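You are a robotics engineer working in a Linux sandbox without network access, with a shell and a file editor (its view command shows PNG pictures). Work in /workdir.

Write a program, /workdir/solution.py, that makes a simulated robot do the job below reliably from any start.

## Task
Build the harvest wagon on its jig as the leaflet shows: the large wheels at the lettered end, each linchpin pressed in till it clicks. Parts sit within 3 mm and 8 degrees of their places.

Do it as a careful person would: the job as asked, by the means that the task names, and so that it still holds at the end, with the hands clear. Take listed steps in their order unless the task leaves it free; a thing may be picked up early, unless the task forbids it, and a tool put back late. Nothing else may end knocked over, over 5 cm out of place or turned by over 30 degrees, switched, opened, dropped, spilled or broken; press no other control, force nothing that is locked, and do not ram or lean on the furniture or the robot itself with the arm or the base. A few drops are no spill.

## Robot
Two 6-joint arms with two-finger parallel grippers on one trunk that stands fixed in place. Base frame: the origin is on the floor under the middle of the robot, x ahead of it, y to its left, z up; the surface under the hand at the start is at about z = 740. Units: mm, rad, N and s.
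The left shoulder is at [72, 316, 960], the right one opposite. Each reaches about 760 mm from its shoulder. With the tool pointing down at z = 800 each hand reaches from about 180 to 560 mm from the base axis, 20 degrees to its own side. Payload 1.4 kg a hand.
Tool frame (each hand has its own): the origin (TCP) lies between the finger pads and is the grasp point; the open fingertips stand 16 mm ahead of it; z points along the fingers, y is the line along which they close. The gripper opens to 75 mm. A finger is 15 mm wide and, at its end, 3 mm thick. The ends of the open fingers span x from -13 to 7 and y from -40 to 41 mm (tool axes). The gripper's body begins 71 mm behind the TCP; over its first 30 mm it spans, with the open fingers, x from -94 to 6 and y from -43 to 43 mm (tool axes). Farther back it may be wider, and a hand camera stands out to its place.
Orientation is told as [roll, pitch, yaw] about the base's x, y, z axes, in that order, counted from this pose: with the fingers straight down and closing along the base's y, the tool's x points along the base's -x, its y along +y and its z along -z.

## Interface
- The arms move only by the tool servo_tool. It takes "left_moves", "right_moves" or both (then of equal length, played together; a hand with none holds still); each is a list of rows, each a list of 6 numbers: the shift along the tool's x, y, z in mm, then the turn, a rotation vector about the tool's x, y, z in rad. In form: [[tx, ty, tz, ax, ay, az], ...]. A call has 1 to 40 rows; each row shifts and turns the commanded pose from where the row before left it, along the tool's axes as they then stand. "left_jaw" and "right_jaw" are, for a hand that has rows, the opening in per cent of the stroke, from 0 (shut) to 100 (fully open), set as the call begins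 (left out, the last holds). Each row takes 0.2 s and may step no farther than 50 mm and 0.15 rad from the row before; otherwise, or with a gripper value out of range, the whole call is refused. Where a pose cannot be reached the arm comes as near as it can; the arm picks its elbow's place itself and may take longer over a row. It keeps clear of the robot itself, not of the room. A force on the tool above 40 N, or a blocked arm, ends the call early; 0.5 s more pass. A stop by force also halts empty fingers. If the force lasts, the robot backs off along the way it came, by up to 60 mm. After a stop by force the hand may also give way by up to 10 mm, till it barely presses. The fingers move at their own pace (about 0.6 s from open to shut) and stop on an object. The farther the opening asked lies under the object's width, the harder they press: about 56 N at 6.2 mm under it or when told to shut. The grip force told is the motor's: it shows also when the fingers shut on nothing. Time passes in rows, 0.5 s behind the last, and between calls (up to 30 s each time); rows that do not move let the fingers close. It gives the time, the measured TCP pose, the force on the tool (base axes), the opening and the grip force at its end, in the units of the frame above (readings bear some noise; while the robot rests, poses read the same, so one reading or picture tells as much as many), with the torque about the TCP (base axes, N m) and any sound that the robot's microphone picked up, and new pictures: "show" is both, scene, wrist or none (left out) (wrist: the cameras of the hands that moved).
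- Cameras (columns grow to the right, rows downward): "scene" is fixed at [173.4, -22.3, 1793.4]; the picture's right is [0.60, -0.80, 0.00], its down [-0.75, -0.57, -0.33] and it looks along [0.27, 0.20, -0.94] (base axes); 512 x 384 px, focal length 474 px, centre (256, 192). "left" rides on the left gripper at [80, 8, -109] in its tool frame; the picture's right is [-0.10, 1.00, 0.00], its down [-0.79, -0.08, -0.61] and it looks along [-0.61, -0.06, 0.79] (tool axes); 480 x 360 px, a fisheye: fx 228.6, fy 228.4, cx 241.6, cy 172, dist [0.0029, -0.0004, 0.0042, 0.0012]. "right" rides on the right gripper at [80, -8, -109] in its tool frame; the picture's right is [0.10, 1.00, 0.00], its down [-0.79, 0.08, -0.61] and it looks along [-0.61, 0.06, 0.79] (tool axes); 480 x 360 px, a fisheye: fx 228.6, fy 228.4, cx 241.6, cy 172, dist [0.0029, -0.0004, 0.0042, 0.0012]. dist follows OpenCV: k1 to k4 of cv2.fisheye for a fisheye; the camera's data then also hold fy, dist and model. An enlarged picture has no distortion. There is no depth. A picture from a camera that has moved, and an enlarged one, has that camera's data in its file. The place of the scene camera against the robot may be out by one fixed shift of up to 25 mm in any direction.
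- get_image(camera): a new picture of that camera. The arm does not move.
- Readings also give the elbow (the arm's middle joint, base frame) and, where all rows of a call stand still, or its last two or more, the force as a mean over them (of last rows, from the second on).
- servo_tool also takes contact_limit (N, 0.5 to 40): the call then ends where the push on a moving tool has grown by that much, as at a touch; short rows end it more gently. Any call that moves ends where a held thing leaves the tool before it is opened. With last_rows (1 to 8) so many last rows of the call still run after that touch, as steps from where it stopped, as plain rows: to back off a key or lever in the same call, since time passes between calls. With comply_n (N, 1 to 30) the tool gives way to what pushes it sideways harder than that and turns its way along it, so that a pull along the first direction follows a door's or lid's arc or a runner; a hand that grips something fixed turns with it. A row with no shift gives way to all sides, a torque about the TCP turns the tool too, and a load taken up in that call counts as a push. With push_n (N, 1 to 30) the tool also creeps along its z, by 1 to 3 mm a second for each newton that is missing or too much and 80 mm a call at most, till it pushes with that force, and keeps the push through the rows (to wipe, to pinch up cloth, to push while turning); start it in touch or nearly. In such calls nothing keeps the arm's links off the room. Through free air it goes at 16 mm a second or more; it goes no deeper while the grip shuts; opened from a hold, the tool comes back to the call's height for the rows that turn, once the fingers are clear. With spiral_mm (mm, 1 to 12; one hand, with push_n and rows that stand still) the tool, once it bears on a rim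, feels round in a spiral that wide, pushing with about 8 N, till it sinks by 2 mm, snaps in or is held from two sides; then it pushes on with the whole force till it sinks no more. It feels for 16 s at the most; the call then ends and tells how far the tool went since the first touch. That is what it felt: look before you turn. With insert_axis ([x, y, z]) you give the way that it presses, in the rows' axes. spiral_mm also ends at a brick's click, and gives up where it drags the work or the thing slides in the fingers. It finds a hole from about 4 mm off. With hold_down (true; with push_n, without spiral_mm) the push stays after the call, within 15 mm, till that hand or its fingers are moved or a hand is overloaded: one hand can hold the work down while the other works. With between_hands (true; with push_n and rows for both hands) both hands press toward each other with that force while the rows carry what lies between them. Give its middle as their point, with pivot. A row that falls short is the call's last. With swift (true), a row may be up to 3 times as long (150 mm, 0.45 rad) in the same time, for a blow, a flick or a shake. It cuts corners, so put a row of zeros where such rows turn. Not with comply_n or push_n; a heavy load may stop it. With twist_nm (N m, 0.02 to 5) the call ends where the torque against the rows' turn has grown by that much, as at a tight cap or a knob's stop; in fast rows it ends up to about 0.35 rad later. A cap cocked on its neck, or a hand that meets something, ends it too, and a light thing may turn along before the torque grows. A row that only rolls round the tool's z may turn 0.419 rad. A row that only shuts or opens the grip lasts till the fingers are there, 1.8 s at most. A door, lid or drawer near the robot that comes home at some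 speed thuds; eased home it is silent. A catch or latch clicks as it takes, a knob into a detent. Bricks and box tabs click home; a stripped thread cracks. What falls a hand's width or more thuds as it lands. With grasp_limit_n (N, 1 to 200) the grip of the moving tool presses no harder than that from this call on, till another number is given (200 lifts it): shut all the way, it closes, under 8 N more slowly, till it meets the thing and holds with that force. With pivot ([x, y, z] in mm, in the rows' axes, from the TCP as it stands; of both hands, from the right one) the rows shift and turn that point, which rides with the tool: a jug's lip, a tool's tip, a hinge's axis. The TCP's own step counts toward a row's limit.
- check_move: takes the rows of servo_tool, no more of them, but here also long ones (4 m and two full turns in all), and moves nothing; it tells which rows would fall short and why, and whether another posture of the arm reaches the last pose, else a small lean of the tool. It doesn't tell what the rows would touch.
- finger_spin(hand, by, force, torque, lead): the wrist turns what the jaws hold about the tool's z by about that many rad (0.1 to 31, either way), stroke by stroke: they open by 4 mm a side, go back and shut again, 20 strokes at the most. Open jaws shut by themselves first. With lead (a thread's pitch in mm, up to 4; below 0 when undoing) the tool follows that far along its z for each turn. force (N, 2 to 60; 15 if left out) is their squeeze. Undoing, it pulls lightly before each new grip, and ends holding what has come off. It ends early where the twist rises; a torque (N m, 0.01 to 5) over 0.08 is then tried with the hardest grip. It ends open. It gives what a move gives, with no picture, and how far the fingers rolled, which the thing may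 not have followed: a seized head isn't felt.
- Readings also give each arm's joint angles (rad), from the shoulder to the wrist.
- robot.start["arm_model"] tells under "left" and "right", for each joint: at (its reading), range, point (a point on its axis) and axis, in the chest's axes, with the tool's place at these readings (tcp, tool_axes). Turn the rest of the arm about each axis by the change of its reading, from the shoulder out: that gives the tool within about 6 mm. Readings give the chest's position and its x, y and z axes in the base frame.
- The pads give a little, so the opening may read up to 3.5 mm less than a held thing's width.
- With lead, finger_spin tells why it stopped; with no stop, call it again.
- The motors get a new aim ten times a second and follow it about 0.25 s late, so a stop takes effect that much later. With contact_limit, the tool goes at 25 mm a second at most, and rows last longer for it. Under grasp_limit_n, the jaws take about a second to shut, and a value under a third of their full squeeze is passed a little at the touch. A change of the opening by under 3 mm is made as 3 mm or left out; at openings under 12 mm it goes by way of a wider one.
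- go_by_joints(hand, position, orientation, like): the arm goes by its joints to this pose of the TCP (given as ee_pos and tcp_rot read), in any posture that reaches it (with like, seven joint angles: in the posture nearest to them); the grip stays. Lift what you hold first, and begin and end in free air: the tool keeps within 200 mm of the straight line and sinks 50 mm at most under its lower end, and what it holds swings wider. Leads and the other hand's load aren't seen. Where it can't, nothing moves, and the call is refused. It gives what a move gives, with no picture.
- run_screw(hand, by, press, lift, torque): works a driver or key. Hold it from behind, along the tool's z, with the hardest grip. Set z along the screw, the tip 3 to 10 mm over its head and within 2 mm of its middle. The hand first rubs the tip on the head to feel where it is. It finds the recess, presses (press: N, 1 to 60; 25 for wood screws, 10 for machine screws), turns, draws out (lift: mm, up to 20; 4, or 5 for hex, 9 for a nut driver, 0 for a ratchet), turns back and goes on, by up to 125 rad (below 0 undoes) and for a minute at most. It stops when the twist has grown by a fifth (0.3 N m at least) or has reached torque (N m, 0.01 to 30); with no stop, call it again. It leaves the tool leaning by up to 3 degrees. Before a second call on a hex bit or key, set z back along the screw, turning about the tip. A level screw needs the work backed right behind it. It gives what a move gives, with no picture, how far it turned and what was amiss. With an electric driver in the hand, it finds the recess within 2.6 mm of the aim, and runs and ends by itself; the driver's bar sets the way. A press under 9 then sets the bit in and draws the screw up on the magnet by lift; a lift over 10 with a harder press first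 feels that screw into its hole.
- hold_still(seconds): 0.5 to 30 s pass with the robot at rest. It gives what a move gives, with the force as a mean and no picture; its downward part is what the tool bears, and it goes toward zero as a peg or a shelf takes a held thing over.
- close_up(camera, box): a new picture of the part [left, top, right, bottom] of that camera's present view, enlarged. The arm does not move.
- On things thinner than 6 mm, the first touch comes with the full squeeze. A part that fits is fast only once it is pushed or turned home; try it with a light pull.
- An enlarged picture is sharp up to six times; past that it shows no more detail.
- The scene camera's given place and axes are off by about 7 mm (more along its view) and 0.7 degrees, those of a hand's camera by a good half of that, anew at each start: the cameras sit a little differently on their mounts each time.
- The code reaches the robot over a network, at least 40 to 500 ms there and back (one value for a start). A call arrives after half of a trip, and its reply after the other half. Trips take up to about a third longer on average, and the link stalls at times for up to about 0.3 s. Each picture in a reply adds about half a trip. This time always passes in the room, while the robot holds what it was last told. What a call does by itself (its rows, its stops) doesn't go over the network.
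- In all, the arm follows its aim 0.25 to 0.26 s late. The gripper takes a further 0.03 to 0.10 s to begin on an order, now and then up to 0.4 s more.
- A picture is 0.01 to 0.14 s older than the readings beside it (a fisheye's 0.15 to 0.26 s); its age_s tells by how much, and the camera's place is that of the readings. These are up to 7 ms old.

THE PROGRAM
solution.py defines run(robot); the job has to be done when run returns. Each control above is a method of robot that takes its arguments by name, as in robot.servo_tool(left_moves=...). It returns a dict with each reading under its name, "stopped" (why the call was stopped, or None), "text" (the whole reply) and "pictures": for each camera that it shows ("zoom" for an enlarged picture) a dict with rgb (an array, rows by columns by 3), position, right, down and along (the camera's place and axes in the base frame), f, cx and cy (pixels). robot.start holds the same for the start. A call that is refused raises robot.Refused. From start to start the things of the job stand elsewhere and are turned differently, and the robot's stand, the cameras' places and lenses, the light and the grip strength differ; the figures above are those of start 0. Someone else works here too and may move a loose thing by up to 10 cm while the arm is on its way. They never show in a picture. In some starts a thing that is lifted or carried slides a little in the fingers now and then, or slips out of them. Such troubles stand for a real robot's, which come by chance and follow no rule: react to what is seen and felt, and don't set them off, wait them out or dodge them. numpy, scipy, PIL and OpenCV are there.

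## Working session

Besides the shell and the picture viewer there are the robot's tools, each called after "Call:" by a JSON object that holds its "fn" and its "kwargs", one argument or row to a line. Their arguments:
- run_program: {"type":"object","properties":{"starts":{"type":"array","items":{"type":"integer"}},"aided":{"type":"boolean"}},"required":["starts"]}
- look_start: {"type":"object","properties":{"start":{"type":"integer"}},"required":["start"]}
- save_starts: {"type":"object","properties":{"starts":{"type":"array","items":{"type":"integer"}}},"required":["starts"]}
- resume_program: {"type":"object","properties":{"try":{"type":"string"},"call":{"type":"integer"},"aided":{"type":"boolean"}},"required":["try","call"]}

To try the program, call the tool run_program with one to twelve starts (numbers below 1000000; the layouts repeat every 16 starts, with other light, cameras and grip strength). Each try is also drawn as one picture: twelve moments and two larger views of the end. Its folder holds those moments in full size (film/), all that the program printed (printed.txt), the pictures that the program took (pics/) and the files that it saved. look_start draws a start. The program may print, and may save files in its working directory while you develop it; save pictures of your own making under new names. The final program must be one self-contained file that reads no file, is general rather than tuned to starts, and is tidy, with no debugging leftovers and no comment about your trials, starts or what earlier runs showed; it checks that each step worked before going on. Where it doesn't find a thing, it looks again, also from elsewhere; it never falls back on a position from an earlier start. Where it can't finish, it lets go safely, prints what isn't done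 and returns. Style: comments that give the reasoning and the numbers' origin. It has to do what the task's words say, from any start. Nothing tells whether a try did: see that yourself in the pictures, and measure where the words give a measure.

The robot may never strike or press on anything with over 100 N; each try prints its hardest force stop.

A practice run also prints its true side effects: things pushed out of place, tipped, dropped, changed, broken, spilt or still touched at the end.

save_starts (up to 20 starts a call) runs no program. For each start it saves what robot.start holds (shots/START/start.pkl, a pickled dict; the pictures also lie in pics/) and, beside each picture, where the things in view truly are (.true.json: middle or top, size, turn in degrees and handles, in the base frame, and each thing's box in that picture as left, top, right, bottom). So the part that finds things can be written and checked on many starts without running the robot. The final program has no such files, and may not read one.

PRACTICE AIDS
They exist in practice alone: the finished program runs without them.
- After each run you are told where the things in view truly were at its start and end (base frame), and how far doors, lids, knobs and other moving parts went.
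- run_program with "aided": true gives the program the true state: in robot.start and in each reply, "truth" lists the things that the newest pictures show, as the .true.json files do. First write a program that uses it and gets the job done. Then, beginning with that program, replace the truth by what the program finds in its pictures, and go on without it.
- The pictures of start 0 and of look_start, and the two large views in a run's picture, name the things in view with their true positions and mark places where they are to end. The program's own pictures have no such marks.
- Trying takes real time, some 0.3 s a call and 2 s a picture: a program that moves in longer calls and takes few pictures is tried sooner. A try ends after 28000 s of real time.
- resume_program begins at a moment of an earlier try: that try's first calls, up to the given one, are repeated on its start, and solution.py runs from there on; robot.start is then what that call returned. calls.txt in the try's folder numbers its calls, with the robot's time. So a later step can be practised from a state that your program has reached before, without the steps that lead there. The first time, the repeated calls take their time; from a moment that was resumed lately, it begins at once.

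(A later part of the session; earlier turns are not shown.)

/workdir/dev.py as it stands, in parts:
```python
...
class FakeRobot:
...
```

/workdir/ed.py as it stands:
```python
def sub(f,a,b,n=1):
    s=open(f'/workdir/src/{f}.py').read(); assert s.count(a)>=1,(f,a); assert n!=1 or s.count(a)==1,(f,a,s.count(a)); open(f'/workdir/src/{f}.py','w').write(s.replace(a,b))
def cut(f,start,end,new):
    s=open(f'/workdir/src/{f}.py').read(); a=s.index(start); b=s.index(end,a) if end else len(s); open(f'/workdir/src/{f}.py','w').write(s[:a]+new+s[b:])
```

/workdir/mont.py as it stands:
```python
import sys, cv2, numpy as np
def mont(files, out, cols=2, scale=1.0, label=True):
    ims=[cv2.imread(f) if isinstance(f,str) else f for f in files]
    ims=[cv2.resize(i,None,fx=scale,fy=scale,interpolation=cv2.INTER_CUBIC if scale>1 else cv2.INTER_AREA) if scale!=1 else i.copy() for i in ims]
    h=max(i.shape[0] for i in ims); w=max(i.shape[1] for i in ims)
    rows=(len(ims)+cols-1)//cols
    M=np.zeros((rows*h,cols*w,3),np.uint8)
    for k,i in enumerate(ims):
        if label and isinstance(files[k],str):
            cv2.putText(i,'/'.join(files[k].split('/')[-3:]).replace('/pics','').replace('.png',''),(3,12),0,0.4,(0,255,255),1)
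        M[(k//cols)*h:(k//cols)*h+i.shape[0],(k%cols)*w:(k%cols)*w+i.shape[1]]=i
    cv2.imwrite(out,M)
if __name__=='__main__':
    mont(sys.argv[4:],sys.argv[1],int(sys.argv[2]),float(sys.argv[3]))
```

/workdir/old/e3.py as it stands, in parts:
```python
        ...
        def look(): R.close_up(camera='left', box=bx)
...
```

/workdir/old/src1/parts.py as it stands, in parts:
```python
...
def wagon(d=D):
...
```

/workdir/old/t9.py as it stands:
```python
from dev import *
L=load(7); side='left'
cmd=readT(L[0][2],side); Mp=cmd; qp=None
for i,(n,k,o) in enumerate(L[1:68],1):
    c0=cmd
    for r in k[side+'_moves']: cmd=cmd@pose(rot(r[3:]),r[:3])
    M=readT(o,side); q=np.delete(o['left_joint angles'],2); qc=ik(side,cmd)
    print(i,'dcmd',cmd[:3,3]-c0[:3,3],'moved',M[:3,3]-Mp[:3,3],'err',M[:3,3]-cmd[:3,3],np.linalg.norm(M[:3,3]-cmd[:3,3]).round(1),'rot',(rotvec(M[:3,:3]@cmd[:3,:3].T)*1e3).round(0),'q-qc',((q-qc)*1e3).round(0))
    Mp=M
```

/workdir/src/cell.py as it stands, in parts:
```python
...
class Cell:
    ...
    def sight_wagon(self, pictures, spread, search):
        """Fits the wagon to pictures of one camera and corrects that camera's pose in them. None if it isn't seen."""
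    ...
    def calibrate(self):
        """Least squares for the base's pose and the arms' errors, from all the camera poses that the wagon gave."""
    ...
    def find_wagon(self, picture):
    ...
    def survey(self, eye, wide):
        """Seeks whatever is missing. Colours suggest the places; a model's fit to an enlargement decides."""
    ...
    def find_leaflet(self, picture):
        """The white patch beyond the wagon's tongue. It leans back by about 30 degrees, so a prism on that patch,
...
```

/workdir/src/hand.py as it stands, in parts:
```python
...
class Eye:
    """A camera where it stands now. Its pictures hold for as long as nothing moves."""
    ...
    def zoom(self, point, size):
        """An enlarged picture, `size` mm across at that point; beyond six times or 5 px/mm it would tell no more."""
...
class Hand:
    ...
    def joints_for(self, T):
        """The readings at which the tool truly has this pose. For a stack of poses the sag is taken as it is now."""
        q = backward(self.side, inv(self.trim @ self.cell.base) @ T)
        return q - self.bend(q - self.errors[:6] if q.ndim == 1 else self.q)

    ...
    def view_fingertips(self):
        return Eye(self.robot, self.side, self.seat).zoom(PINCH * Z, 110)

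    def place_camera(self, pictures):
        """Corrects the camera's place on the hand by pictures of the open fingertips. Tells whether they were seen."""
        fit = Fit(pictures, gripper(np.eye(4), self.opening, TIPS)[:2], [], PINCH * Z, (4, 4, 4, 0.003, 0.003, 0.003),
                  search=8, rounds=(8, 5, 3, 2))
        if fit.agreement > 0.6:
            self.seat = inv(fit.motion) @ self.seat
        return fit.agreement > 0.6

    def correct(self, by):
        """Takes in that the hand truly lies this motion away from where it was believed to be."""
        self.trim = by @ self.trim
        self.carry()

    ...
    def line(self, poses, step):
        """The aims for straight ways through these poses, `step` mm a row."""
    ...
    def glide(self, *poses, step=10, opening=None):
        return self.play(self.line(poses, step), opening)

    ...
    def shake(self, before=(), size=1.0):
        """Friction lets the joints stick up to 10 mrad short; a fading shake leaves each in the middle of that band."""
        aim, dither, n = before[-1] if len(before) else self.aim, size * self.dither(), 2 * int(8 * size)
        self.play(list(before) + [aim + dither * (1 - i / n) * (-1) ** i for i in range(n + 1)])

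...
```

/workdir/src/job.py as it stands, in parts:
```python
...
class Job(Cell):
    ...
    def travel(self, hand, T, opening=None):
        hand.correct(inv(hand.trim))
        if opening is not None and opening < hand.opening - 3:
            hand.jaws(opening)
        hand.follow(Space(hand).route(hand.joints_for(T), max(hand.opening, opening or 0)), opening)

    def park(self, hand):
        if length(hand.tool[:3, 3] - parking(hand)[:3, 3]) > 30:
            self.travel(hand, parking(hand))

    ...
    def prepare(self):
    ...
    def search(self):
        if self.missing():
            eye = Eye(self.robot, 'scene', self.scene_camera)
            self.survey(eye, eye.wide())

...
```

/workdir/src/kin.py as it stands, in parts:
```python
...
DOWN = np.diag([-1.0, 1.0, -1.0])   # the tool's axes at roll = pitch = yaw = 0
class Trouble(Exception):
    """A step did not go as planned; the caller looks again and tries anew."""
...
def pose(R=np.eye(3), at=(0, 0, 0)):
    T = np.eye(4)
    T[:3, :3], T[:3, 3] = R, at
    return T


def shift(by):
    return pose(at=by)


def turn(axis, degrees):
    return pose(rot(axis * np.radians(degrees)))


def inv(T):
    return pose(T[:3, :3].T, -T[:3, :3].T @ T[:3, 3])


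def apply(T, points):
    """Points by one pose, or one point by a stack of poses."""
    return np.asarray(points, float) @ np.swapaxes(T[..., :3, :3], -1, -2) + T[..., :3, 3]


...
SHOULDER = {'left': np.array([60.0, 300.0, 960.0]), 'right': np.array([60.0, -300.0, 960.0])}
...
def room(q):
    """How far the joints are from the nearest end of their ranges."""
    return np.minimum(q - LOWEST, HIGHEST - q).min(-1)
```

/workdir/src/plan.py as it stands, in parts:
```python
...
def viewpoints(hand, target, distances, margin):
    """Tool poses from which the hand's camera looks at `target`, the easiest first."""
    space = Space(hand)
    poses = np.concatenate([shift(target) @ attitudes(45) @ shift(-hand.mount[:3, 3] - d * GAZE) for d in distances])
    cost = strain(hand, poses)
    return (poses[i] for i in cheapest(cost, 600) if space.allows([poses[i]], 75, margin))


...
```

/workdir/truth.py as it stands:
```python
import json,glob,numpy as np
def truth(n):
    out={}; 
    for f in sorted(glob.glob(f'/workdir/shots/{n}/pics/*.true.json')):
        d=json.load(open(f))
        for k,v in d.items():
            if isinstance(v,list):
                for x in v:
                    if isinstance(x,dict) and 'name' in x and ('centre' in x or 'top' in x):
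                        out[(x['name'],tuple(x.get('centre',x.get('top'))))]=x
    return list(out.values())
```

```bash
cd /workdir/src && cat job.py; cd ..; ls; cat e_job.py build.py devtail.py lg.sh ed.py
```

```text
# ----------------------------------------------------------------------------------------------------- the job

def places(wagon):
    """The leaflet's steps, in order."""
    steps, sides = [], (('left', 1), ('right', -1))
    for kind, end in ((LARGE, 'rear'), (SMALL, 'front')):
        x, z = AXLES[kind.name]
        steps += [(f'{end} {side} wheel', kind, shift((x, s * WHEEL_HOME, z)) @ ON_AXLE, -s * Y,
                   AXLE_END + HUB - WHEEL_HOME) for side, s in sides]
        steps += [(f'{end} {side} linchpin', PIN, shift((x, s * PIN_HOLE, z + AXLE_RADIUS)), -Z, 13,
                   [(k * x, s * (3 - KEEL), BED_TOP) for k in (-0.6, -0.25, 0.25)]) for side, s in sides]
    steps.append(('pumpkin', PUMPKIN, shift(BED_TOP * Z), -Z, 14.5))
    steps += [(f'{side} stake side', SIDE, shift((0, s * SOCKETS[1], BED_TOP - 13.4)), -Z, 13.4) for side, s in sides]
    return [Place(wagon, *step) for step in steps]


class Job(Cell):

    # ---- getting about

    def travel(self, hand, T, opening=None):
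        hand.correct(inv(hand.trim))
        if opening is not None and opening < hand.opening - 3:
            hand.jaws(opening)
        hand.follow(Space(hand).route(hand.joints_for(T), max(hand.opening, opening or 0)), opening)

    def park(self, hand):
        if length(hand.tool[:3, 3] - parking(hand)[:3, 3]) > 30:
            self.travel(hand, parking(hand))

    # ---- getting ready

    def prepare(self):
        scene = Picture(self.robot.start['pictures']['scene'])
        self.find_wagon(scene)
        if self.wagon is None:
            raise Trouble('the wagon was not found')
        self.find_leaflet(scene)
        for hand in self.hands:
            self.park(self.other(hand))
            self.measure(hand)
        scene.camera = self.base @ scene.told
        self.sight_wagon([scene], (15, 15, 15, 0.012, 0.012, 0.012), 25)
        self.scene_camera = scene.camera
        self.find_leaflet(scene)
        self.search()

    def measure(self, hand):
        """Looks at the wagon from postures as unlike as may be, since the joints' readings are some degrees off."""
        centre, visited, tips = apply(self.wagon, 50 * Z), [], []
        for _ in range(8):
            choice = np.array(list(itertools.islice(viewpoints(hand, centre, (340, 410, 480), 29), 150)))
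            weights = (2, 2, 2, 1, 1, 0.5)
            novelty = cdist(hand.joints_for(choice) * weights, np.reshape(visited, (-1, 6)) * weights).min(1, initial=9)
            self.travel(hand, choice[novelty.argmax()], 75)
            hand.shake(size=0.6)
            visited.append(hand.q)
            wide = hand.eye().wide()
            if not self.sight_wagon([wide], (20, 20, 20, 0.05, 0.05, 0.05), 25 if len(tips) > 1 else 60):
                continue
            zoom = Eye(self.robot, hand.side, wide.camera).zoom(centre, 280)
            fit = self.sight_wagon([wide, zoom], (10, 10, 10, 0.03, 0.03, 0.03), 0)
            if fit:
                self.sightings.append((hand, hand.q, wide.camera, fit.covariance))
                tips.append(hand.view_fingertips())
                done = len(tips) >= 4 and hand.place_camera(tips)
                self.calibrate()
                self.survey(Eye(self.robot, hand.side, wide.camera), wide)
                if done:
                    return
        raise Trouble(f'the {hand.side} arm could not be calibrated')

    def search(self):
        if self.missing():
            eye = Eye(self.robot, 'scene', self.scene_camera)
            self.survey(eye, eye.wide())

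    # ---- looking closely

    def look_at(self, hand, thing, search):
        """Refits a thing that the hand is about to take, and tells how far it was off. The hand's error is in that."""
        picture = hand.eye().zoom(thing.centre, 2 * (thing.kind.shape.radius + search) + 10)
        fit = Fit([picture], [thing.body], self.scenery(thing), thing.centre, (6, 6, 3, 0.03, 0.03, 0.1), search=search,
                  rounds=(8, 5, 3, 1.5))
        if fit.agreement < 0.45:
            raise Trouble(f'the {thing.kind.name} is not where it was')
        thing.pose = fit.motion @ thing.pose

    def check_grip(self, hand, pictures):
        """Fits the held thing. The pads fix it along their closing line; it can slide and turn between them."""
        thing = hand.held
        fit = Fit(pictures, [thing.body], self.scenery(thing), apply(thing.pose, hand.point),
                  (2, 0.4, 2, 0.02, 0.1, 0.02), hand.tool[:3, :3], search=3, rounds=(8, 5, 3, 1.5))
        if fit.count < 12 or fit.agreement < 0.45:
            return
        hand.grip = inv(hand.tool) @ fit.motion @ thing.pose
        hand.carry()
        say('   grip', apply(hand.grip, hand.point), np.degrees(rotvec((hand.grip @ hand.nominal)[:3, :3])))  #D

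    def look_in(self, hand, spot, search):
        """One view of both the wagon and the held part, so that the camera's own errors cancel."""
        eye, thing = hand.eye(), hand.held
        pictures = [eye.wide()]
        if thing:
            pictures.append(eye.zoom((spot + thing.centre) / 2, 2 * thing.kind.shape.radius + 40))
        fit = Fit(pictures, [(WAGON, self.wagon)], self.scenery(WAGON), spot, (4, 4, 4, 0.02, 0.02, 0.02), search=search,
                  rounds=(8, 5, 3, 1.5))
        if fit.agreement < 0.5:
            raise Trouble('the wagon is not seen well enough')
        hand.correct(inv(fit.motion))
        if thing:
            pictures[1].camera = hand.tool @ hand.mount
            self.check_grip(hand, pictures[1:])

    # ---- taking and passing on

    def close_on(self, hand, thing, grasp, tool):
        hand.settle(thing.pose @ tool, 1.3, 0.6)
        say('   at', twist_of(inv(thing.pose @ tool) @ hand.tool, PINCH * Z))  #D
        hand.jaws(0)
        say('   opening', hand.opening, grasp.width)  #D
        if not grasp.width - 4 < hand.opening < grasp.width + 2:
            raise Trouble(f'the fingers missed the {thing.kind.name}')
        hand.hold(thing, grasp, tool)

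    def pick(self, plan):
        thing = plan.thing
        hand, grasp, tool = plan.picking()
        say('pick', thing.kind.name, thing.centre, hand.side, 'lean', np.degrees(np.arccos(-(thing.pose @ tool)[2, 2])).round(), grasp.point, grasp.width)  #D
        self.park(self.other(hand))
        self.travel(hand, backed(thing.pose @ tool), grasp.opening)
        hand.shake()
        self.look_at(hand, thing, 10)
        hand.settle(thing.pose @ tool @ shift(-15 * Z))
        self.look_at(hand, thing, 3)
        self.close_on(hand, thing, grasp, tool)
        hand.glide(lifted(hand.tool))
        self.check_grip(hand, [hand.eye().zoom(thing.centre, 2 * thing.kind.shape.radius + 20)])
        return hand

    def line_up(self, giver, taker, search):
        """The taker looks at the thing and the giver at the taker's fingertips: each view gives the other's depth."""
        thing, spread = giver.held, np.diag([3.0, 3, 3, 0.01, 0.01, 0.01]) ** 2
        picture = taker.eye().zoom(thing.centre, 2 * (thing.kind.shape.radius + search) + 10)
        fit = Fit([picture], [thing.body], self.scenery(thing), thing.centre, spread, search=search, rounds=(8, 5, 3, 1.5))
        if fit.agreement > 0.45:
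            taker.correct(inv(fit.motion))
            spread = fit.covariance + spread / 100
        elif search > 10:
            raise Trouble(f'the {taker.side} hand does not see the {thing.kind.name}')
        if search < 10 and thing.kind is PIN:
            bodies = taker.bodies(fingers=TIPS)
            fit = Fit([giver.eye().zoom(apply(taker.tool, PINCH * Z), 60)], bodies[:2], self.scenery(taker) + bodies[2:],
                      thing.centre, spread, search=search, rounds=(8, 5, 3, 1.5))
            if fit.agreement > 0.6 and fit.count > 15:
                taker.correct(fit.motion)

    def hand_over(self, plan, giver):
        thing, taker = plan.thing, self.other(giver)
        G, grasp, tool = plan.meeting(giver)
        say('hand over', G[:3, 3], 'leans', [np.degrees(np.arccos(-T[2, 2])).round() for T in (G, G @ giver.grip @ tool)], grasp.point, grasp.width)  #D
        self.park(taker)
        self.travel(giver, G)
        giver.shake()
        self.check_grip(giver, [giver.eye().zoom(thing.centre, 2 * thing.kind.shape.radius + 20)])
        self.travel(taker, backed(thing.pose @ tool), grasp.opening)
        taker.shake()
        for mm, search in ((STAND_OFF, 12), (22, 4), (8, 2)):
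            if mm < STAND_OFF:
                taker.settle(thing.pose @ tool @ shift(-mm * Z))
            self.line_up(giver, taker, search)
        self.close_on(taker, thing, grasp, tool)
        giver.held = None
        giver.jaws(giver.grasp.release)
        giver.glide(backed(giver.tool))
        self.park(giver)
        self.check_grip(taker, [taker.eye().zoom(thing.centre, 2 * thing.kind.shape.radius + 20)])
        return taker

    # ---- putting in place

    def steady(self, hand, T):
        """Sets the shut fingertips on the wagon and leaves them bearing on it."""
        spot = apply(T, TIP)
        say('steady', hand.side, apply(inv(self.wagon), spot), 'lean', np.degrees(np.arccos(-T[2, 2])).round())  #D
        self.travel(hand, lifted(T), 0)
        hand.shake()
        self.look_in(hand, spot, 8)
        hand.settle(shift(6 * Z) @ T, 2.0)
        hand.creep(shift(-2 * Z) @ T, 1.5)
        self.bear(hand, 7)

    def bear(self, hand, force):
        hand.press(apply(hand.tool, TIP), -force * Z)
        say('   bear', force, apply(inv(self.wagon) @ hand.tool, TIP), 'force', hand.force)  #D

    def insert(self, plan, hand, T):
        place, thing, holder = plan.place, plan.thing, plan.holder
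        home = T @ hand.grip
        spot = apply(place.short_of(home, place.depth), thing.kind.nose(home, place.way))
        say('insert', place.name, hand.side, 'lean', np.degrees(np.arccos(-T[2, 2])).round(), 'q', hand.joints_for(T))  #D

        def tool(short):
            return place.short_of(home, short) @ inv(hand.grip)

        def miss():
            nose = thing.kind.nose(home, place.way)
            v = apply(thing.pose, nose) - apply(home, nose)
            tilt = np.degrees(rotvec((thing.pose @ inv(home))[:3, :3]))  #D
            say('   miss', v - (v @ place.way) * place.way, 'short', round(-v @ place.way, 2), 'tilt', tilt, 'force', hand.force)  #D
            return length(np.cross(v, place.way)), -v @ place.way

        self.travel(hand, place.lane(T)[-1])
        if holder:
            self.steady(holder, plan.holding)
        hand.shake()
        self.look_in(hand, spot, 8)
        hand.settle(tool(place.depth + 4))
        clicks = self.clicks
        for attempt in range(10):
            self.look_in(hand, spot, 2)
            miss()
            hand.creep(tool(place.depth - 10), 0.6)
            self.look_in(hand, spot, 3)
            off, short = miss()
            if short < place.depth - 3 and off < 2:
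                break
            say('   NOT IN')  #D
            hand.glide(tool(place.depth + 6), step=4)
            hand.settle(tool(place.depth + 4))
        else:
            raise Trouble(f'the {place.name} does not go in')
        hand.creep(tool(0), 2)
        miss()
        for force in (4, 8) if thing.kind is not PIN else range(6, 29, 3):
            if holder:
                self.bear(holder, force + 4)
            hand.press(thing.centre, force * place.way)
            miss()
            if self.clicks > clicks:
                break
        hand.relax()
        if holder:
            self.bear(holder, 7)
        self.look_in(hand, spot, 2)
        miss()
        hand.jaws(hand.grasp.release)
        hand.held, thing.mounted, place.thing = None, True, thing
        hand.glide(backed(hand.tool))
        self.look_at(hand, thing, 3)
        miss()
        thing.pose = home
        if holder:
            holder.relax()
            holder.glide(lifted(holder.tool))

    def fit_part(self, place):
        thing = min((t for t in self.all_of(place.kind) if not t.mounted), key=lambda t: length(t.centre - place.pose[:3, 3]))
        plan = Plan(self, thing, place)
        hand = self.pick(plan)
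        for _ in range(4):
            cost, T = plan.placing(hand, inv(hand.grip), hand.grasp.release)
            if cost + hand.grasp.cost <= plan.onward[hand][place.kind.grasps.index(hand.grasp)] + 0.5:
                break
            hand = self.hand_over(plan, hand)
        self.insert(plan, hand, T)
ba.py
build.py
cv.py
dev.py
devtail.py
e_cal.py
e_fr.py
e_jig.py
e_job.py
e_prep.py
ed.py
exp_head.py
jl.py
lay.py
lg.sh
lm.py
mont.py
old
ov.py
pics
pk.py
pk2.py
runs
shots
solution.py
src
start0
t1.py
t10.py
t11.py
t2.py
t3.py
t3.sh
t4.py
t5.py
t6.py
t7.py
t8.py
t9.py
truth.py
v
STEPS=range(11)
def main(job):
    job.prepare()
    for t in job.things: say(t.kind.name,apply(inv(job.base),t.centre))
    say('missing',[k.name for k in job.missing()], os.getcwd())
    snap(job,'prep')
    PL=places(job.wagon)
    for k in (STEPS(job) if callable(STEPS) else STEPS):
        say('=====',PL[k].name); job.fit_part(PL[k]); snap(job,k)
def run(robot): dev_run(robot,main)
import sys,os,re
src=''.join(open(f'/workdir/src/{f}.py').read() for f in 'kin vis parts hand cell plan job'.split())
if len(sys.argv)>1:
    src+=open('/workdir/devtail.py').read()+open(sys.argv[1]).read()
    for a in sys.argv[2:]: src+='\n'+a+'\n'
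else:
    src=''.join(l for l in src.splitlines(True) if not l.rstrip().endswith('#D'))
compile(src,'solution.py','exec')
open('/workdir/solution.py','w').write(src); print(src.count('\n'),'lines')


# ================================================================= development only
import pickle, time, traceback, os, sys
np.set_printoptions(precision=2, suppress=True, linewidth=170)
DEV = dict(n=0, log=[], fits=0, t0=time.time(), clock=0, quiet=False)
DEVF = open('dev.txt', 'w') if __name__ != 'dev' else sys.stdout
def say(*a):
    print(f"[{DEV['n']} {DEV['clock']:.0f}s]", *a, file=DEVF, flush=True)
class Rec:
    def __init__(s, robot):
        s.r = robot; s.start = robot.start; s.Refused = robot.Refused
    def __getattr__(s, n):
        f = getattr(s.r, n)
        def g(**k):
            DEV['n'] += 1
            try:
                o = f(**k)
            except s.Refused as e:
                DEV['log'].append((n, k, str(e))); raise
            small = dict(o); small['pictures'] = {c: {a: b for a, b in p.items() if a != 'rgb'} for c, p in o.get('pictures', {}).items()}
            DEV['log'].append((n, k, small)); DEV['clock'] = o.get('clock', DEV['clock'])
            odd = [l for l in o.get('text', '').split('\n') if not l.startswith(('clock', 'left_', 'right_', 'chest', 'left joints', 'right joints'))]
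            if n == 'servo_tool' and (odd or o.get('stopped')): say('TEXT', odd, o.get('stopped'))
            for c, p in o.get('pictures', {}).items(): p['call'] = DEV['n']
            return o
        return g
_pinit = Picture.__init__
def _pi(self, data, camera=None):
    _pinit(self, data, camera); self.call = data.get('call', 0); DEV.setdefault('pics', {})[self.call] = self
Picture.__init__ = _pi
_finit = Fit.__init__
def _name(shape):
    for k, v in globals().items():
        if v is shape or (isinstance(v, Kind) and v.shape is shape): return k
    return 'TIPS'
def _fi(self, pictures, bodies, others, centre, *a, **k):
    _finit(self, pictures, bodies, others, centre, *a, **k)
    tw = twist_of(self.motion, centre); who = sys._getframe(1).f_code.co_name
    sd = np.sqrt(np.diag(self.covariance))
    if who not in ('best_of', 'find_wagon', 'review') or DEV.get('all'):
        say(f'  fit {_name(bodies[0][0])} {who} pics {[p.call for p in pictures]} agree {self.agreement:.2f} n {self.count}/{self.expected} move', tw[:3], np.degrees(tw[3:]), 'sd', sd[:3])
    for line in getattr(self, 'lines', []):
        if hasattr(line, 'home'):
            DEV.setdefault('marks', []).append((line.picture.call, _name(bodies[0][0]), who, self.agreement,
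                line.picture.project(apply(self.motion, line.home)).astype(np.float32), line.found.astype(np.float32), line.normal.astype(np.float16), line.sure.astype(np.float16)))
Fit.__init__ = _fi
def dump(job):
    return dict(wagon=job.wagon, base=job.base, scene=getattr(job, 'scene_camera', None), leaflet=[b[0][0].corners for b in job.leaflet],
        things=[(t.kind.name, t.pose, t.mounted) for t in job.things], call=DEV['n'],
        hands=[dict(errors=h.errors, seat=h.seat, trim=h.trim, q=h.q, aim=h.aim, lead=h.lead, opening=h.opening, grip=h.grip,
                    held=job.things.index(h.held) if h.held else None, grasp=h.held.kind.grasps.index(h.grasp) if h.held else None) for h in job.hands])
def snap(job, tag):
    DEV.setdefault('snaps', []).append((tag, dump(job)))
def dev_run(robot, main):
    job = Job(Rec(robot))
    try:
        main(job)
    except Exception:
        say(traceback.format_exc()); print('CRASH', traceback.format_exc().split('\n')[-2])
    snap(job, 'end')
    say('real', round(time.time() - DEV['t0']), 'cpu', round(time.process_time()), 'pictures', sum(len(l[2]['pictures']) for l in DEV['log'] if isinstance(l[2], dict)))
    DEV["cams"] = {k: p.camera for k, p in DEV.get("pics", {}).items()}
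    pickle.dump({k: DEV.get(k) for k in ('log', 'marks', 'snaps', 'cams')}, open('log.pkl', 'wb'))
# lg.sh RUN START FROM-PATTERN [exclude]
sed -n "/$3/,\$p" runs/$(printf %03d $1)_start$2/dev.txt | grep -v "^  File\|^    \|^$\|Traceback${4:+\\|$4}" | sed 's/  */ /g; s/\[ /[/g; s/ \]/]/g' | cut -c1-170
def sub(f,a,b,n=1):
    s=open(f'/workdir/src/{f}.py').read(); assert s.count(a)>=1,(f,a); assert n!=1 or s.count(a)==1,(f,a,s.count(a)); open(f'/workdir/src/{f}.py','w').write(s.replace(a,b))
def cut(f,start,end,new):
    s=open(f'/workdir/src/{f}.py').read(); a=s.index(start); b=s.index(end,a) if end else len(s); open(f'/workdir/src/{f}.py','w').write(s[:a]+new+s[b:])
```

```bash
cd /workdir; cat dev.py lay.py t3.py t3.sh
```

```text
import pickle,glob,sys,time,json,os
from mont import mont
for f in os.environ.get('MODS','kin vis parts hand cell plan job').split():
    if os.path.exists(f'/workdir/src/{f}.py'): exec(compile(open(f'/workdir/src/{f}.py').read(),f'/workdir/src/{f}.py','exec'))
np.set_printoptions(precision=2,suppress=True,linewidth=170)
def rundir(n): return glob.glob(f'/workdir/runs/{n:03d}_*')[0]
def load(n):
    d=rundir(n); L=pickle.load(open(d+'/log.pkl','rb'))
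    return L
def shot(n): return pickle.load(open(f'/workdir/shots/{n}/start.pkl','rb'))
def draw(pic,bodies,others=(),k=1,im=None):
    if im is None: im=cv2.resize(pic.colour.astype(np.uint8)[:,:,::-1],None,fx=k,fy=k,interpolation=cv2.INTER_CUBIC).copy()
    l=Outline(pic,bodies[0],list(others),4.5/k)
    if len(l.points):
        l.match(l.pixels,2); r=np.abs(((l.found-l.pixels)*l.normal).sum(1))
        for (u,v),g in zip(l.pixels,(r<1.2)&(l.sure>.25)): cv2.circle(im,(int(((u+.5)*k-.5)*16),int(((v+.5)*k-.5)*16)),12,(255,80,0) if g else (255,0,255),-1,cv2.LINE_AA,4)
    return im
def runlog(r,s):
    d=glob.glob(f'/workdir/runs/{r:03d}_start{s}')[0]; D=pickle.load(open(d+'/log.pkl','rb'))
    files=sorted((f for f in glob.glob(d+'/pics/*.png') if '/000_' not in f),key=lambda f:int(f.split('/')[-1].split('_')[0]))
    for l in D['log']:
        if isinstance(l[2],dict):
            for c,p in l[2]['pictures'].items(): p['file']=files.pop(0)
    D['dir']=d
    return D
def getpic(D,call,camera=None):
    p=dict(list(D['log'][call-1][2]['pictures'].values())[0]); p['rgb']=cv2.imread(p['file'])[:,:,::-1]
    return Picture(p,camera)
class FakeRobot:
    Refused=RuntimeError
    def __init__(s,n): s.start=shot(n%16)
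def restore(D,k=-1,start=0):
    S=D['snaps'][k][1] if isinstance(k,int) else [s for t,s in D['snaps'] if t==k][0]
    c=Job(FakeRobot(start)); c.wagon,c.base,c.scene_camera=S['wagon'],S['base'],S['scene']
    c.leaflet=[(Shape([Solid(p)]),np.eye(4)) for p in S['leaflet']]; K={k.name:k for k in NEEDED}
    for name,P,m in S['things']: t=Thing(K[name],P); t.mounted=m; c.things.append(t)
    for h,d in zip(c.hands,S['hands']):
        for a in ('errors','seat','trim','q','aim','lead','opening','grip'): setattr(h,a,d[a])
        if d['held'] is not None:
            h.held=c.things[d['held']]; G=h.held.kind.grasps
            h.grasp=G[d['grasp']] if 'grasp' in d else min(G,key=lambda g:min(np.abs(A@g.tool-inv(h.grip)).sum() for A in h.held.kind.alike))
            h.point=apply(inv(h.grip)@inv(h.grasp.tool),h.grasp.point); h.nominal=inv(h.grip)
    return c
def say(*a): print(*a)
from dev import *
from truth import truth
LAY=pickle.load(open('/workdir/v/layouts.pkl','rb'))
class FakeRobot:
    Refused=RuntimeError
    def __init__(s,n): s.start=shot(n)
def layout(n,cls=None):
    c=(cls or Job)(FakeRobot(n)); T=truth(n); g=lambda k:[t for t in T if t['name']==k]
    w,th,lf=LAY[n]; off=np.zeros(3)
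    mine=[t[1][:3,3] for t in th if t[0] in('large wheel','small wheel')]
    d=[min((np.array(t['centre'])-m for m in mine),key=length) for t in g('large wheel')+g('small wheel')]
    off=np.median([v for v in d if length(v)<40],0)*(1,1,0)
    c.wagon=shift(w[:3,3]+off)
    c.leaflet=[(Shape([Solid([(x+.35*z+off[0],y+off[1],740+z) for x,y,_ in lf for z in (0,300)])]),np.eye(4))]
    for k,kind in (('large wheel',LARGE),('small wheel',SMALL)):
        for t in g(k): c.things.append(Thing(kind,shift((*t['centre'][:2],774.5 if kind is LARGE else 768.5))@turn(Z,t[TURN])@ON_AXLE))
    for t in g('stake side'):
        P=shift((*t['centre'][:2],743))@turn(Z,t[TURN]+90); c.things.append(Thing(SIDE,P))
        s=1 if t['centre'][1]>c.wagon[1,3] else -1
        c.things.append(Thing(RACK,P@shift((0,-30*s*np.sign(P[0,0]),-3))))
    for t in g('wagon pumpkin'): c.things.append(Thing(PUMPKIN,shift((*t['centre'][:2],740))))
    for t in g('linchpin'):
        if t['centre'][2]>750: c.things.append(Thing(PIN,shift((*t['centre'][:2],756))))
        else: c.things.append(Thing(PIN,shift((*t['centre'][:2],745.5))@turn(Z,t[TURN]+PINYAW)@turn(Y,90)@shift(-1*Z)))
    for name,P in th:
        if name=='pin block': c.things.append(Thing(BLOCK,shift(off)@P))
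    return c
TURN='yaw_deg' if 'yaw_deg' in truth(6)[0] else 'yaw'; PINYAW=180
if __name__=='__main__':
    D=runlog(11,6)
    for name,P,m in D['snaps'][0][1]['things']:
        if name=='linchpin': print(P[:2,3],np.degrees(np.arctan2(P[1,2],P[0,2])))
    print([(t['centre'],t[TURN]) for t in truth(6) if t['name']=='linchpin'])
    for n in range(16): c=layout(n); print(n,c.wagon[:2,3],{k.name:len(c.all_of(k)) for k in NEEDED if len(c.all_of(k))!=NEEDED[k]})
def setq(h,T): h.q=h.joints_for(T); h.carry()
def bname(c,b):
    for t in c.things:
        if t.kind.shape is b[0] and np.allclose(t.pose,b[1]): return t.kind.name
    if b[0] is WAGON: return 'wagon'
    if b[0] is CABINET: return 'cabinet'
    if c.leaflet and b[0] is c.leaflet[0][0]: return 'leaflet'
    return 'room' if len(b[0])==4 and b[0].radius>900 else 'arm'
def why(c,space,poses,opening):
    way=poses[:1]
    for T in poses[1:]: way+=between(way[-1],T,14,.2)
    h=space.hand; nf=2*len(FINGER_BALLS[1])
    for n,T in enumerate(way):
        q=h.joints_for(T)
        if room(q)<=.02: return f'joint{np.argmin(np.minimum(q-LOWEST,HIGHEST-q))+1}@{min(n,1)}'
        B=h.balls(q,opening)
        for b in space.bodies+space.other:
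            for nm,part in (('finger',B[:nf]),('palm',B[nf:-11]),('link',B[-11:])):
                if gap(part,[b])<=2:
                    k=[i for i,s in enumerate(b[0]) if gap(part,[(Shape([s]),b[1])])<=2]
                    return f'{nm}-{bname(c,b)}{k[:1]}@{min(n,1)}'
    return None
from lay import *
def lean_of(T): return round(np.degrees(np.arccos(np.clip(-T[2,2],-1,1))))
def gname(k,g): return f'w{g.width:.0f}c{g.cost:.1f}'
def setq(h,T): h.q=h.joints_for(T); h.carry()
for n in map(int,sys.argv[1:]):
    c=layout(n); t0=time.time(); out=[]
    for h in c.hands: setq(h,parking(h))
    for pl in places(c.wagon):
        free=[t for t in c.all_of(pl.kind) if not t.mounted]
        if not free: continue
        s=''.join(w[0] for w in pl.name.split())+':'
        try:
            th=min(free,key=lambda t:length(t.centre-pl.pose[:3,3])); P=Plan(c,th,pl); h,g,tool=P.picking(); T=th.pose@tool; setq(h,T); h.opening=g.width; h.hold(th,g,tool); s+=f'{h.side[0].upper()}{lean_of(T)}w{g.width:.0f}'
            for k in range(4):
                cost,T=P.placing(h,inv(h.grip),h.grasp.release); gi=pl.kind.grasps.index(h.grasp)
                if cost+h.grasp.cost<=P.onward[h][gi]+.5: break
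                G,g,tool=P.meeting(h); setq(h,G); o=c.other(h); setq(o,th.pose@tool); o.opening=g.width; o.hold(th,g,tool); h.held=None; s+=f'>({lean_of(G)},{lean_of(o.tool)})'; setq(h,parking(h)); h=o
            if T is None: raise Trouble('loop')
            s+=f'={lean_of(T)}'+(f'h{lean_of(P.holding)}' if P.holder else ''); setq(h,T)
        except Trouble as e: s+='FAIL '+str(e)[:12]
        for h in c.hands: h.held=None; setq(h,parking(h))
        th.pose=pl.pose; th.mounted=True; out.append(s)
    print(n,' '.join(out),round(time.time()-t0),flush=True)
(python3 t3.py 0 1 2 3 4 5 6 7 > v/o1.txt 2>&1 &  python3 t3.py 8 9 10 11 12 13 14 15 > v/o2.txt 2>&1; wait); cat v/o1.txt v/o2.txt
```

```bash
cd /workdir; ls runs | tail -16; ls runs/023_start20 runs/023_start20/pics | head -20; python3 mont.py v/a.png 3 1 runs/023_start20/pics/000_scene.png runs/023_start26/pics/000_scene.png runs/023_start28/pics/000_scene.png runs/023_start21/pics/000_scene.png runs/023_start24/pics/000_scene.png runs/023_start18/pics/000_scene.png; cat t11.py t9.py
```

```text
021_start0
021_start9
022_start0
022_start9
023_start17
023_start18
023_start19
023_start20
023_start21
023_start23
023_start24
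023_start26
023_start28
023_start29
023_start30
023_start31
runs/023_start20:
dev.txt
film
film.png
log.pkl
pics
printed.txt
solution.py

runs/023_start20/pics:
000_left.json
000_left.png
000_right.json
000_right.png
000_scene.json
000_scene.png
from dev import *
from truth import truth
# fingertips again
for s in (21,24,17,31):
    D=runlog(23,s); c=Job(FakeRobot(s)); out=[]
    for h in c.hands:
        calls=sorted({m[0] for m in D['marks'] if m[1]=='TIPS' and D['log'][m[0]-1][1]['camera']==h.side})[:4]
        if not calls: continue
        h.opening=75; pics=[getpic(D,k,h.seat) for k in calls]
        f=Fit(pics, gripper(np.eye(4),75,TIPS)[:2], [], PINCH * Z, (4, 4, 4, 0.003, 0.003, 0.003),search=8, rounds=(8, 5, 3, 2)); out.append((round(f.agreement,2),twist_of(f.motion,PINCH*Z)[:3]))
    print(s,out)
for n in range(16):
    c=Job(FakeRobot(n)); out=[]
    for name in ('scene','left','right'):
        c.wagon=None; h=c.hands[name=='right']
        c.find_wagon(Picture(c.robot.start['pictures'][name],None if name=='scene' else h.tool@h.mount))
        out.append('-' if c.wagon is None else f'{c.wagon[:2,3].round()} {np.degrees(np.arctan2(c.wagon[1,0],c.wagon[0,0])):.0f}')
    print(n,out)
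from lay import *
ims=[]
for n in range(16):
    c=layout(n); im=np.full((330,300,3),255,np.uint8)
    f=lambda p:np.c_[150-(p[:,1]-c.wagon[1,3]+40)/2.6,330-(p[:,0]-140)/1.9].astype(np.float32)
    def poly(b,col):
        for s in b[0]:
            P=apply(b[1],s.corners); P=np.c_[150-(P[:,1]-c.wagon[1,3]+40)/2.4,300-(P[:,0]-140)/2.4]
            cv2.fillConvexPoly(im,(cv2.convexHull(P.astype(np.float32))*16).astype(np.int32),col,cv2.LINE_AA,4)
    for t in c.all_of(RACK)+c.all_of(BLOCK): poly(t.body,(140,190,230))
    poly((WAGON,c.wagon),(60,60,200)); poly((CABINET,np.eye(4)),(90,90,90)); poly(c.leaflet[0],(220,220,220))
    for t in c.things:
        if t.kind not in (RACK,BLOCK): poly(t.body,(0,0,0) if t.kind is PIN else (0,130,255) if t.kind is PUMPKIN else (120,120,120))
    cv2.putText(im,str(n),(3,14),0,.5,(255,0,0)); ims.append(im)
    out=[]
    for t in c.all_of(PIN):
        if t.pose[2,2]>.5: out.append('blk'); continue
        hb=np.r_[apply(t.pose,7.5*Z),0][None]
        d,b=min(((gap(hb,[b]),i) for i,b in enumerate(c.bodies(t)))); b=c.bodies(t)[b]
        out.append(f'{d:.0f}{bname(c,b)[:3]}{np.degrees(np.arccos(abs(t.pose[:3,2]@b[1][:3,0]))):.0f}' if d<29 else '-')
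    print(n,out)
mont(ims,'v/a.png',4,1)
```

View /workdir/v/a.png

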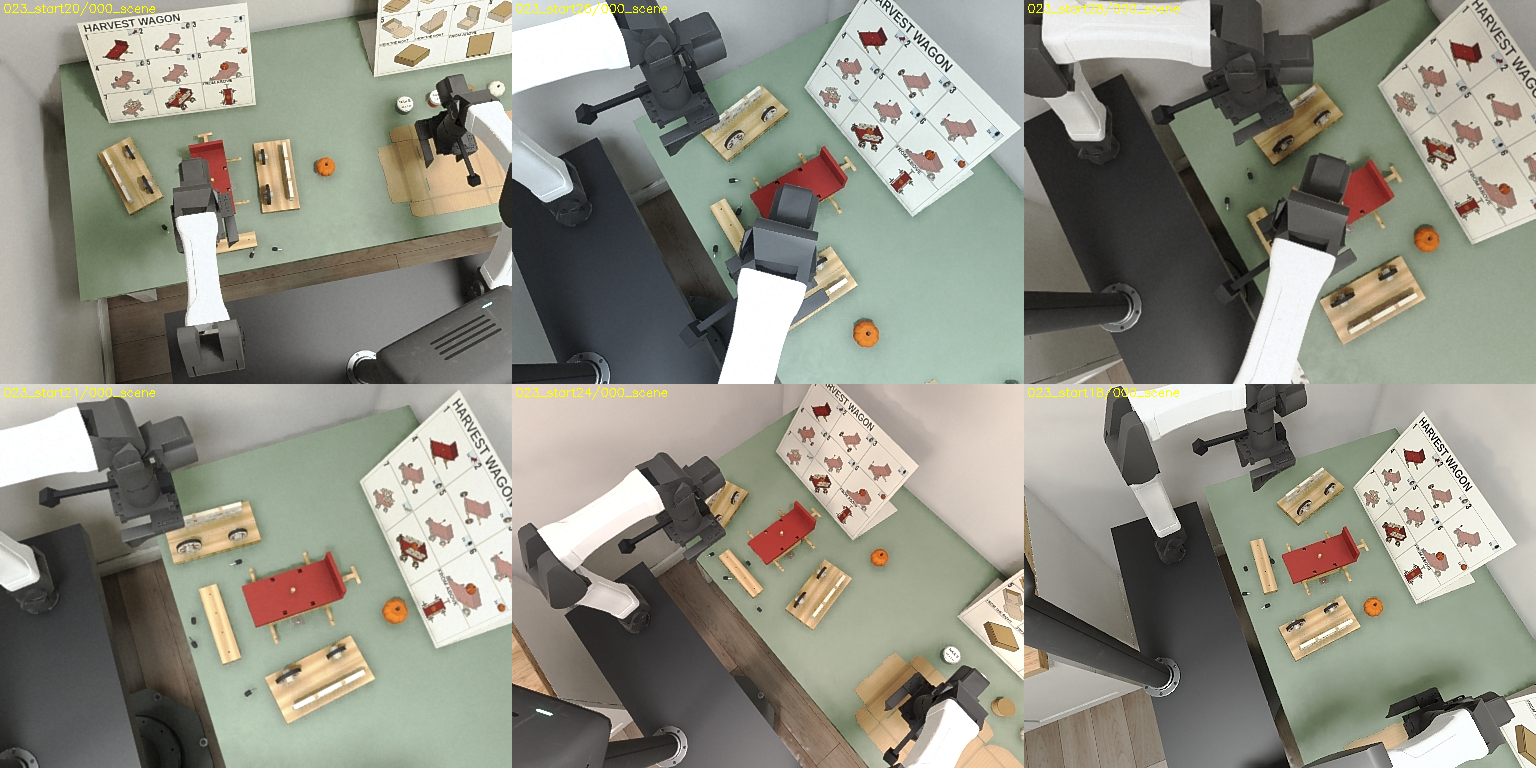

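```bash
cd /workdir; python3 - <<'E'
from ed import *
cut('job','    def prepare(self):','    def search(self):','''    def prepare(self):
        scene = Eye(self.robot, 'scene', None)
        self.find_wagon(scene.lens)
        if self.wagon is None:
            self.uncover_wagon(scene)
        self.find_leaflet(scene.lens)
        for hand in self.hands:
            self.park(hand)
        picture = scene.wide()   # now that no arm is in its way
        self.find_wagon(picture)
        self.find_leaflet(picture)
        for hand in self.hands:
            self.measure(hand)
            self.park(hand)
        picture.camera = self.base @ picture.told
        self.sight_wagon([picture], (15, 15, 15, 0.012, 0.012, 0.012), 25)
        self.scene_camera = picture.camera
        self.find_leaflet(picture)
        self.search()

    def uncover_wagon(self, scene):
        """An arm may hide the wagon. Both draw up and back to their shoulders, and all three cameras look."""
        for inward in (0, 25, -25):
            for hand in self.hands:
                T, y = hand.tool, 1.1 * SHOULDER[hand.side][1]
                hand.glide(shift(max(980 - T[2, 3], 0) * Z) @ T, shift((250, y, 1010)) @ turn(Z, -np.sign(y) * inward) @ pose(DOWN),
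                           step=30)
            for eye in [scene] + [hand.eye() for hand in self.hands]:
                self.find_wagon(eye.wide())
                if self.wagon is not None:
                    return
        raise Trouble('the wagon was not found')

    def measure(self, hand):
        """Looks at the wagon from postures as unlike as may be, since the joints' readings are some degrees off."""
        centre, visited, tips = apply(self.wagon, 50 * Z), [], []
        for _ in range(10):
            choice = np.array(list(itertools.islice(viewpoints(hand, centre, (340, 410, 480), 29), 150)))
            weights = (2, 2, 2, 1, 1, 0.5)
            novelty = cdist(hand.joints_for(choice) * weights, np.reshape(visited, (-1, 6)) * weights).min(1, initial=9)
            self.travel(hand, choice[novelty.argmax()], 75)
            hand.shake(size=0.6)
            visited.append(hand.q)
            wide = hand.eye().wide()
            fit = self.sight_wagon([wide], (20, 20, 20, 0.05, 0.05, 0.05), 25 if len(tips) > 1 else 60)
            if fit:
                hand.correct(inv(fit.motion))
                fit = self.sight_wagon([wide, hand.eye().zoom(centre, 280)], (10, 10, 10, 0.03, 0.03, 0.03), 0)
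                hand.correct(inv(hand.trim))
            if fit:
                self.sightings.append((hand, hand.q, wide.camera, fit.covariance))
                tips.append(hand.view_fingertips())
                done = len(tips) >= 4 and hand.place_camera(tips)
                self.calibrate()
                self.survey(Eye(self.robot, hand.side, wide.camera), wide)
                if done:
                    return
        raise Trouble(f'the {hand.side} arm could not be calibrated')

''')
sub('hand','(4, 4, 4, 0.003, 0.003, 0.003)','(6, 6, 6, 0.003, 0.003, 0.003)')
E
cat > t12.py <<'E'
from dev import *
for n in range(16):
    c=Job(FakeRobot(n)); out=[]
    for hand in c.hands:
        T, y = hand.tool, 1.1 * SHOULDER[hand.side][1]
        r=[]
        for inward in (0,25,-25):
            try: a=hand.line([shift(max(980 - T[2, 3], 0) * Z) @ T, shift((250, y, 1010)) @ turn(Z, -np.sign(y) * inward) @ pose(DOWN)],30); r.append(room(np.array(a)).min().round(2))
            except Trouble: r.append('X')
        out.append((T[:3,3].round(),r))
    print(n,*out)
E
python3 t12.py; cat truth.py
```

```text
0 (array([ 192.,  525., 1005.]), [np.float64(0.09), np.float64(0.09), np.float64(0.09)]) (array([ 394., -298.,  881.]), [np.float64(0.09), np.float64(0.09), np.float64(0.09)])
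1 (array([ 273.,  351., 1005.]), [np.float64(0.09), np.float64(0.09), np.float64(0.09)]) (array([ 313., -367., 1002.]), [np.float64(0.09), np.float64(0.09), np.float64(0.09)])
2 (array([ 273.,  285., 1005.]), [np.float64(0.09), np.float64(0.09), np.float64(0.09)]) (array([ 398., -303.,  880.]), [np.float64(0.09), np.float64(0.09), np.float64(0.09)])
3 (array([ 170.,  533., 1007.]), [np.float64(0.09), np.float64(0.09), np.float64(0.09)]) (array([ 397., -300.,  880.]), [np.float64(0.09), np.float64(0.09), np.float64(0.09)])
4 (array([ 272.,  347., 1005.]), [np.float64(0.09), np.float64(0.09), np.float64(0.09)]) (array([ 397., -298.,  880.]), [np.float64(0.09), np.float64(0.09), np.float64(0.09)])
5 (array([ 256.,  300., 1006.]), [np.float64(0.09), np.float64(0.09), np.float64(0.09)]) (array([ 308., -380., 1003.]), [np.float64(0.09), np.float64(0.09), np.float64(0.09)])
6 (array([ 268.,   57., 1004.]), [np.float64(0.07), np.float64(0.07), np.float64(0.07)]) (array([ 284., -176., 1026.]), [np.float64(0.03), np.float64(0.03), np.float64(0.03)])
7 (array([ 225.,  325., 1006.]), [np.float64(0.09), np.float64(0.09), np.float64(0.09)]) (array([ 398., -301.,  880.]), [np.float64(0.09), np.float64(0.09), np.float64(0.09)])
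8 (array([ 157.,  540., 1005.]), [np.float64(0.09), np.float64(0.08), np.float64(0.09)]) (array([ 397., -298.,  881.]), [np.float64(0.09), np.float64(0.09), np.float64(0.09)])
9 (array([ 235.,  493., 1005.]), [np.float64(0.09), np.float64(0.09), np.float64(0.09)]) (array([ 286., -427., 1003.]), [np.float64(0.09), np.float64(0.09), np.float64(0.09)])
10 (array([ 289.,  270., 1005.]), [np.float64(0.09), np.float64(0.09), np.float64(0.09)]) (array([ 271.,  -32., 1004.]), [np.float64(0.04), np.float64(0.04), np.float64(0.04)])
11 (array([ 313.,  241., 1005.]), [np.float64(0.09), np.float64(0.09), np.float64(0.09)]) (array([ 398., -298.,  880.]), [np.float64(0.09), np.float64(0.09), np.float64(0.09)])
12 (array([ 306.,  131., 1005.]), [np.float64(0.08), np.float64(0.08), np.float64(0.08)]) (array([ 260.,  -87., 1005.]), [np.float64(0.09), np.float64(0.09), np.float64(0.09)])
13 (array([ 326.,  224., 1005.]), [np.float64(0.09), np.float64(0.09), np.float64(0.09)]) (array([ 288., -419., 1002.]), [np.float64(0.09), np.float64(0.09), np.float64(0.09)])
14 (array([ 196.,  524., 1005.]), [np.float64(0.09), np.float64(0.09), np.float64(0.09)]) (array([ 303., -387., 1003.]), [np.float64(0.09), np.float64(0.09), np.float64(0.09)])
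15 (array([ 316.,  433., 1005.]), [np.float64(0.09), np.float64(0.09), np.float64(0.09)]) (array([ 398., -298.,  880.]), [np.float64(0.09), np.float64(0.09), np.float64(0.09)])
import json,glob,numpy as np
def truth(n):
    out={}; 
    for f in sorted(glob.glob(f'/workdir/shots/{n}/pics/*.true.json')):
        d=json.load(open(f))
        for k,v in d.items():
            if isinstance(v,list):
                for x in v:
                    if isinstance(x,dict) and 'name' in x and ('centre' in x or 'top' in x):
                        out[(x['name'],tuple(x.get('centre',x.get('top'))))]=x
    return list(out.values())
```

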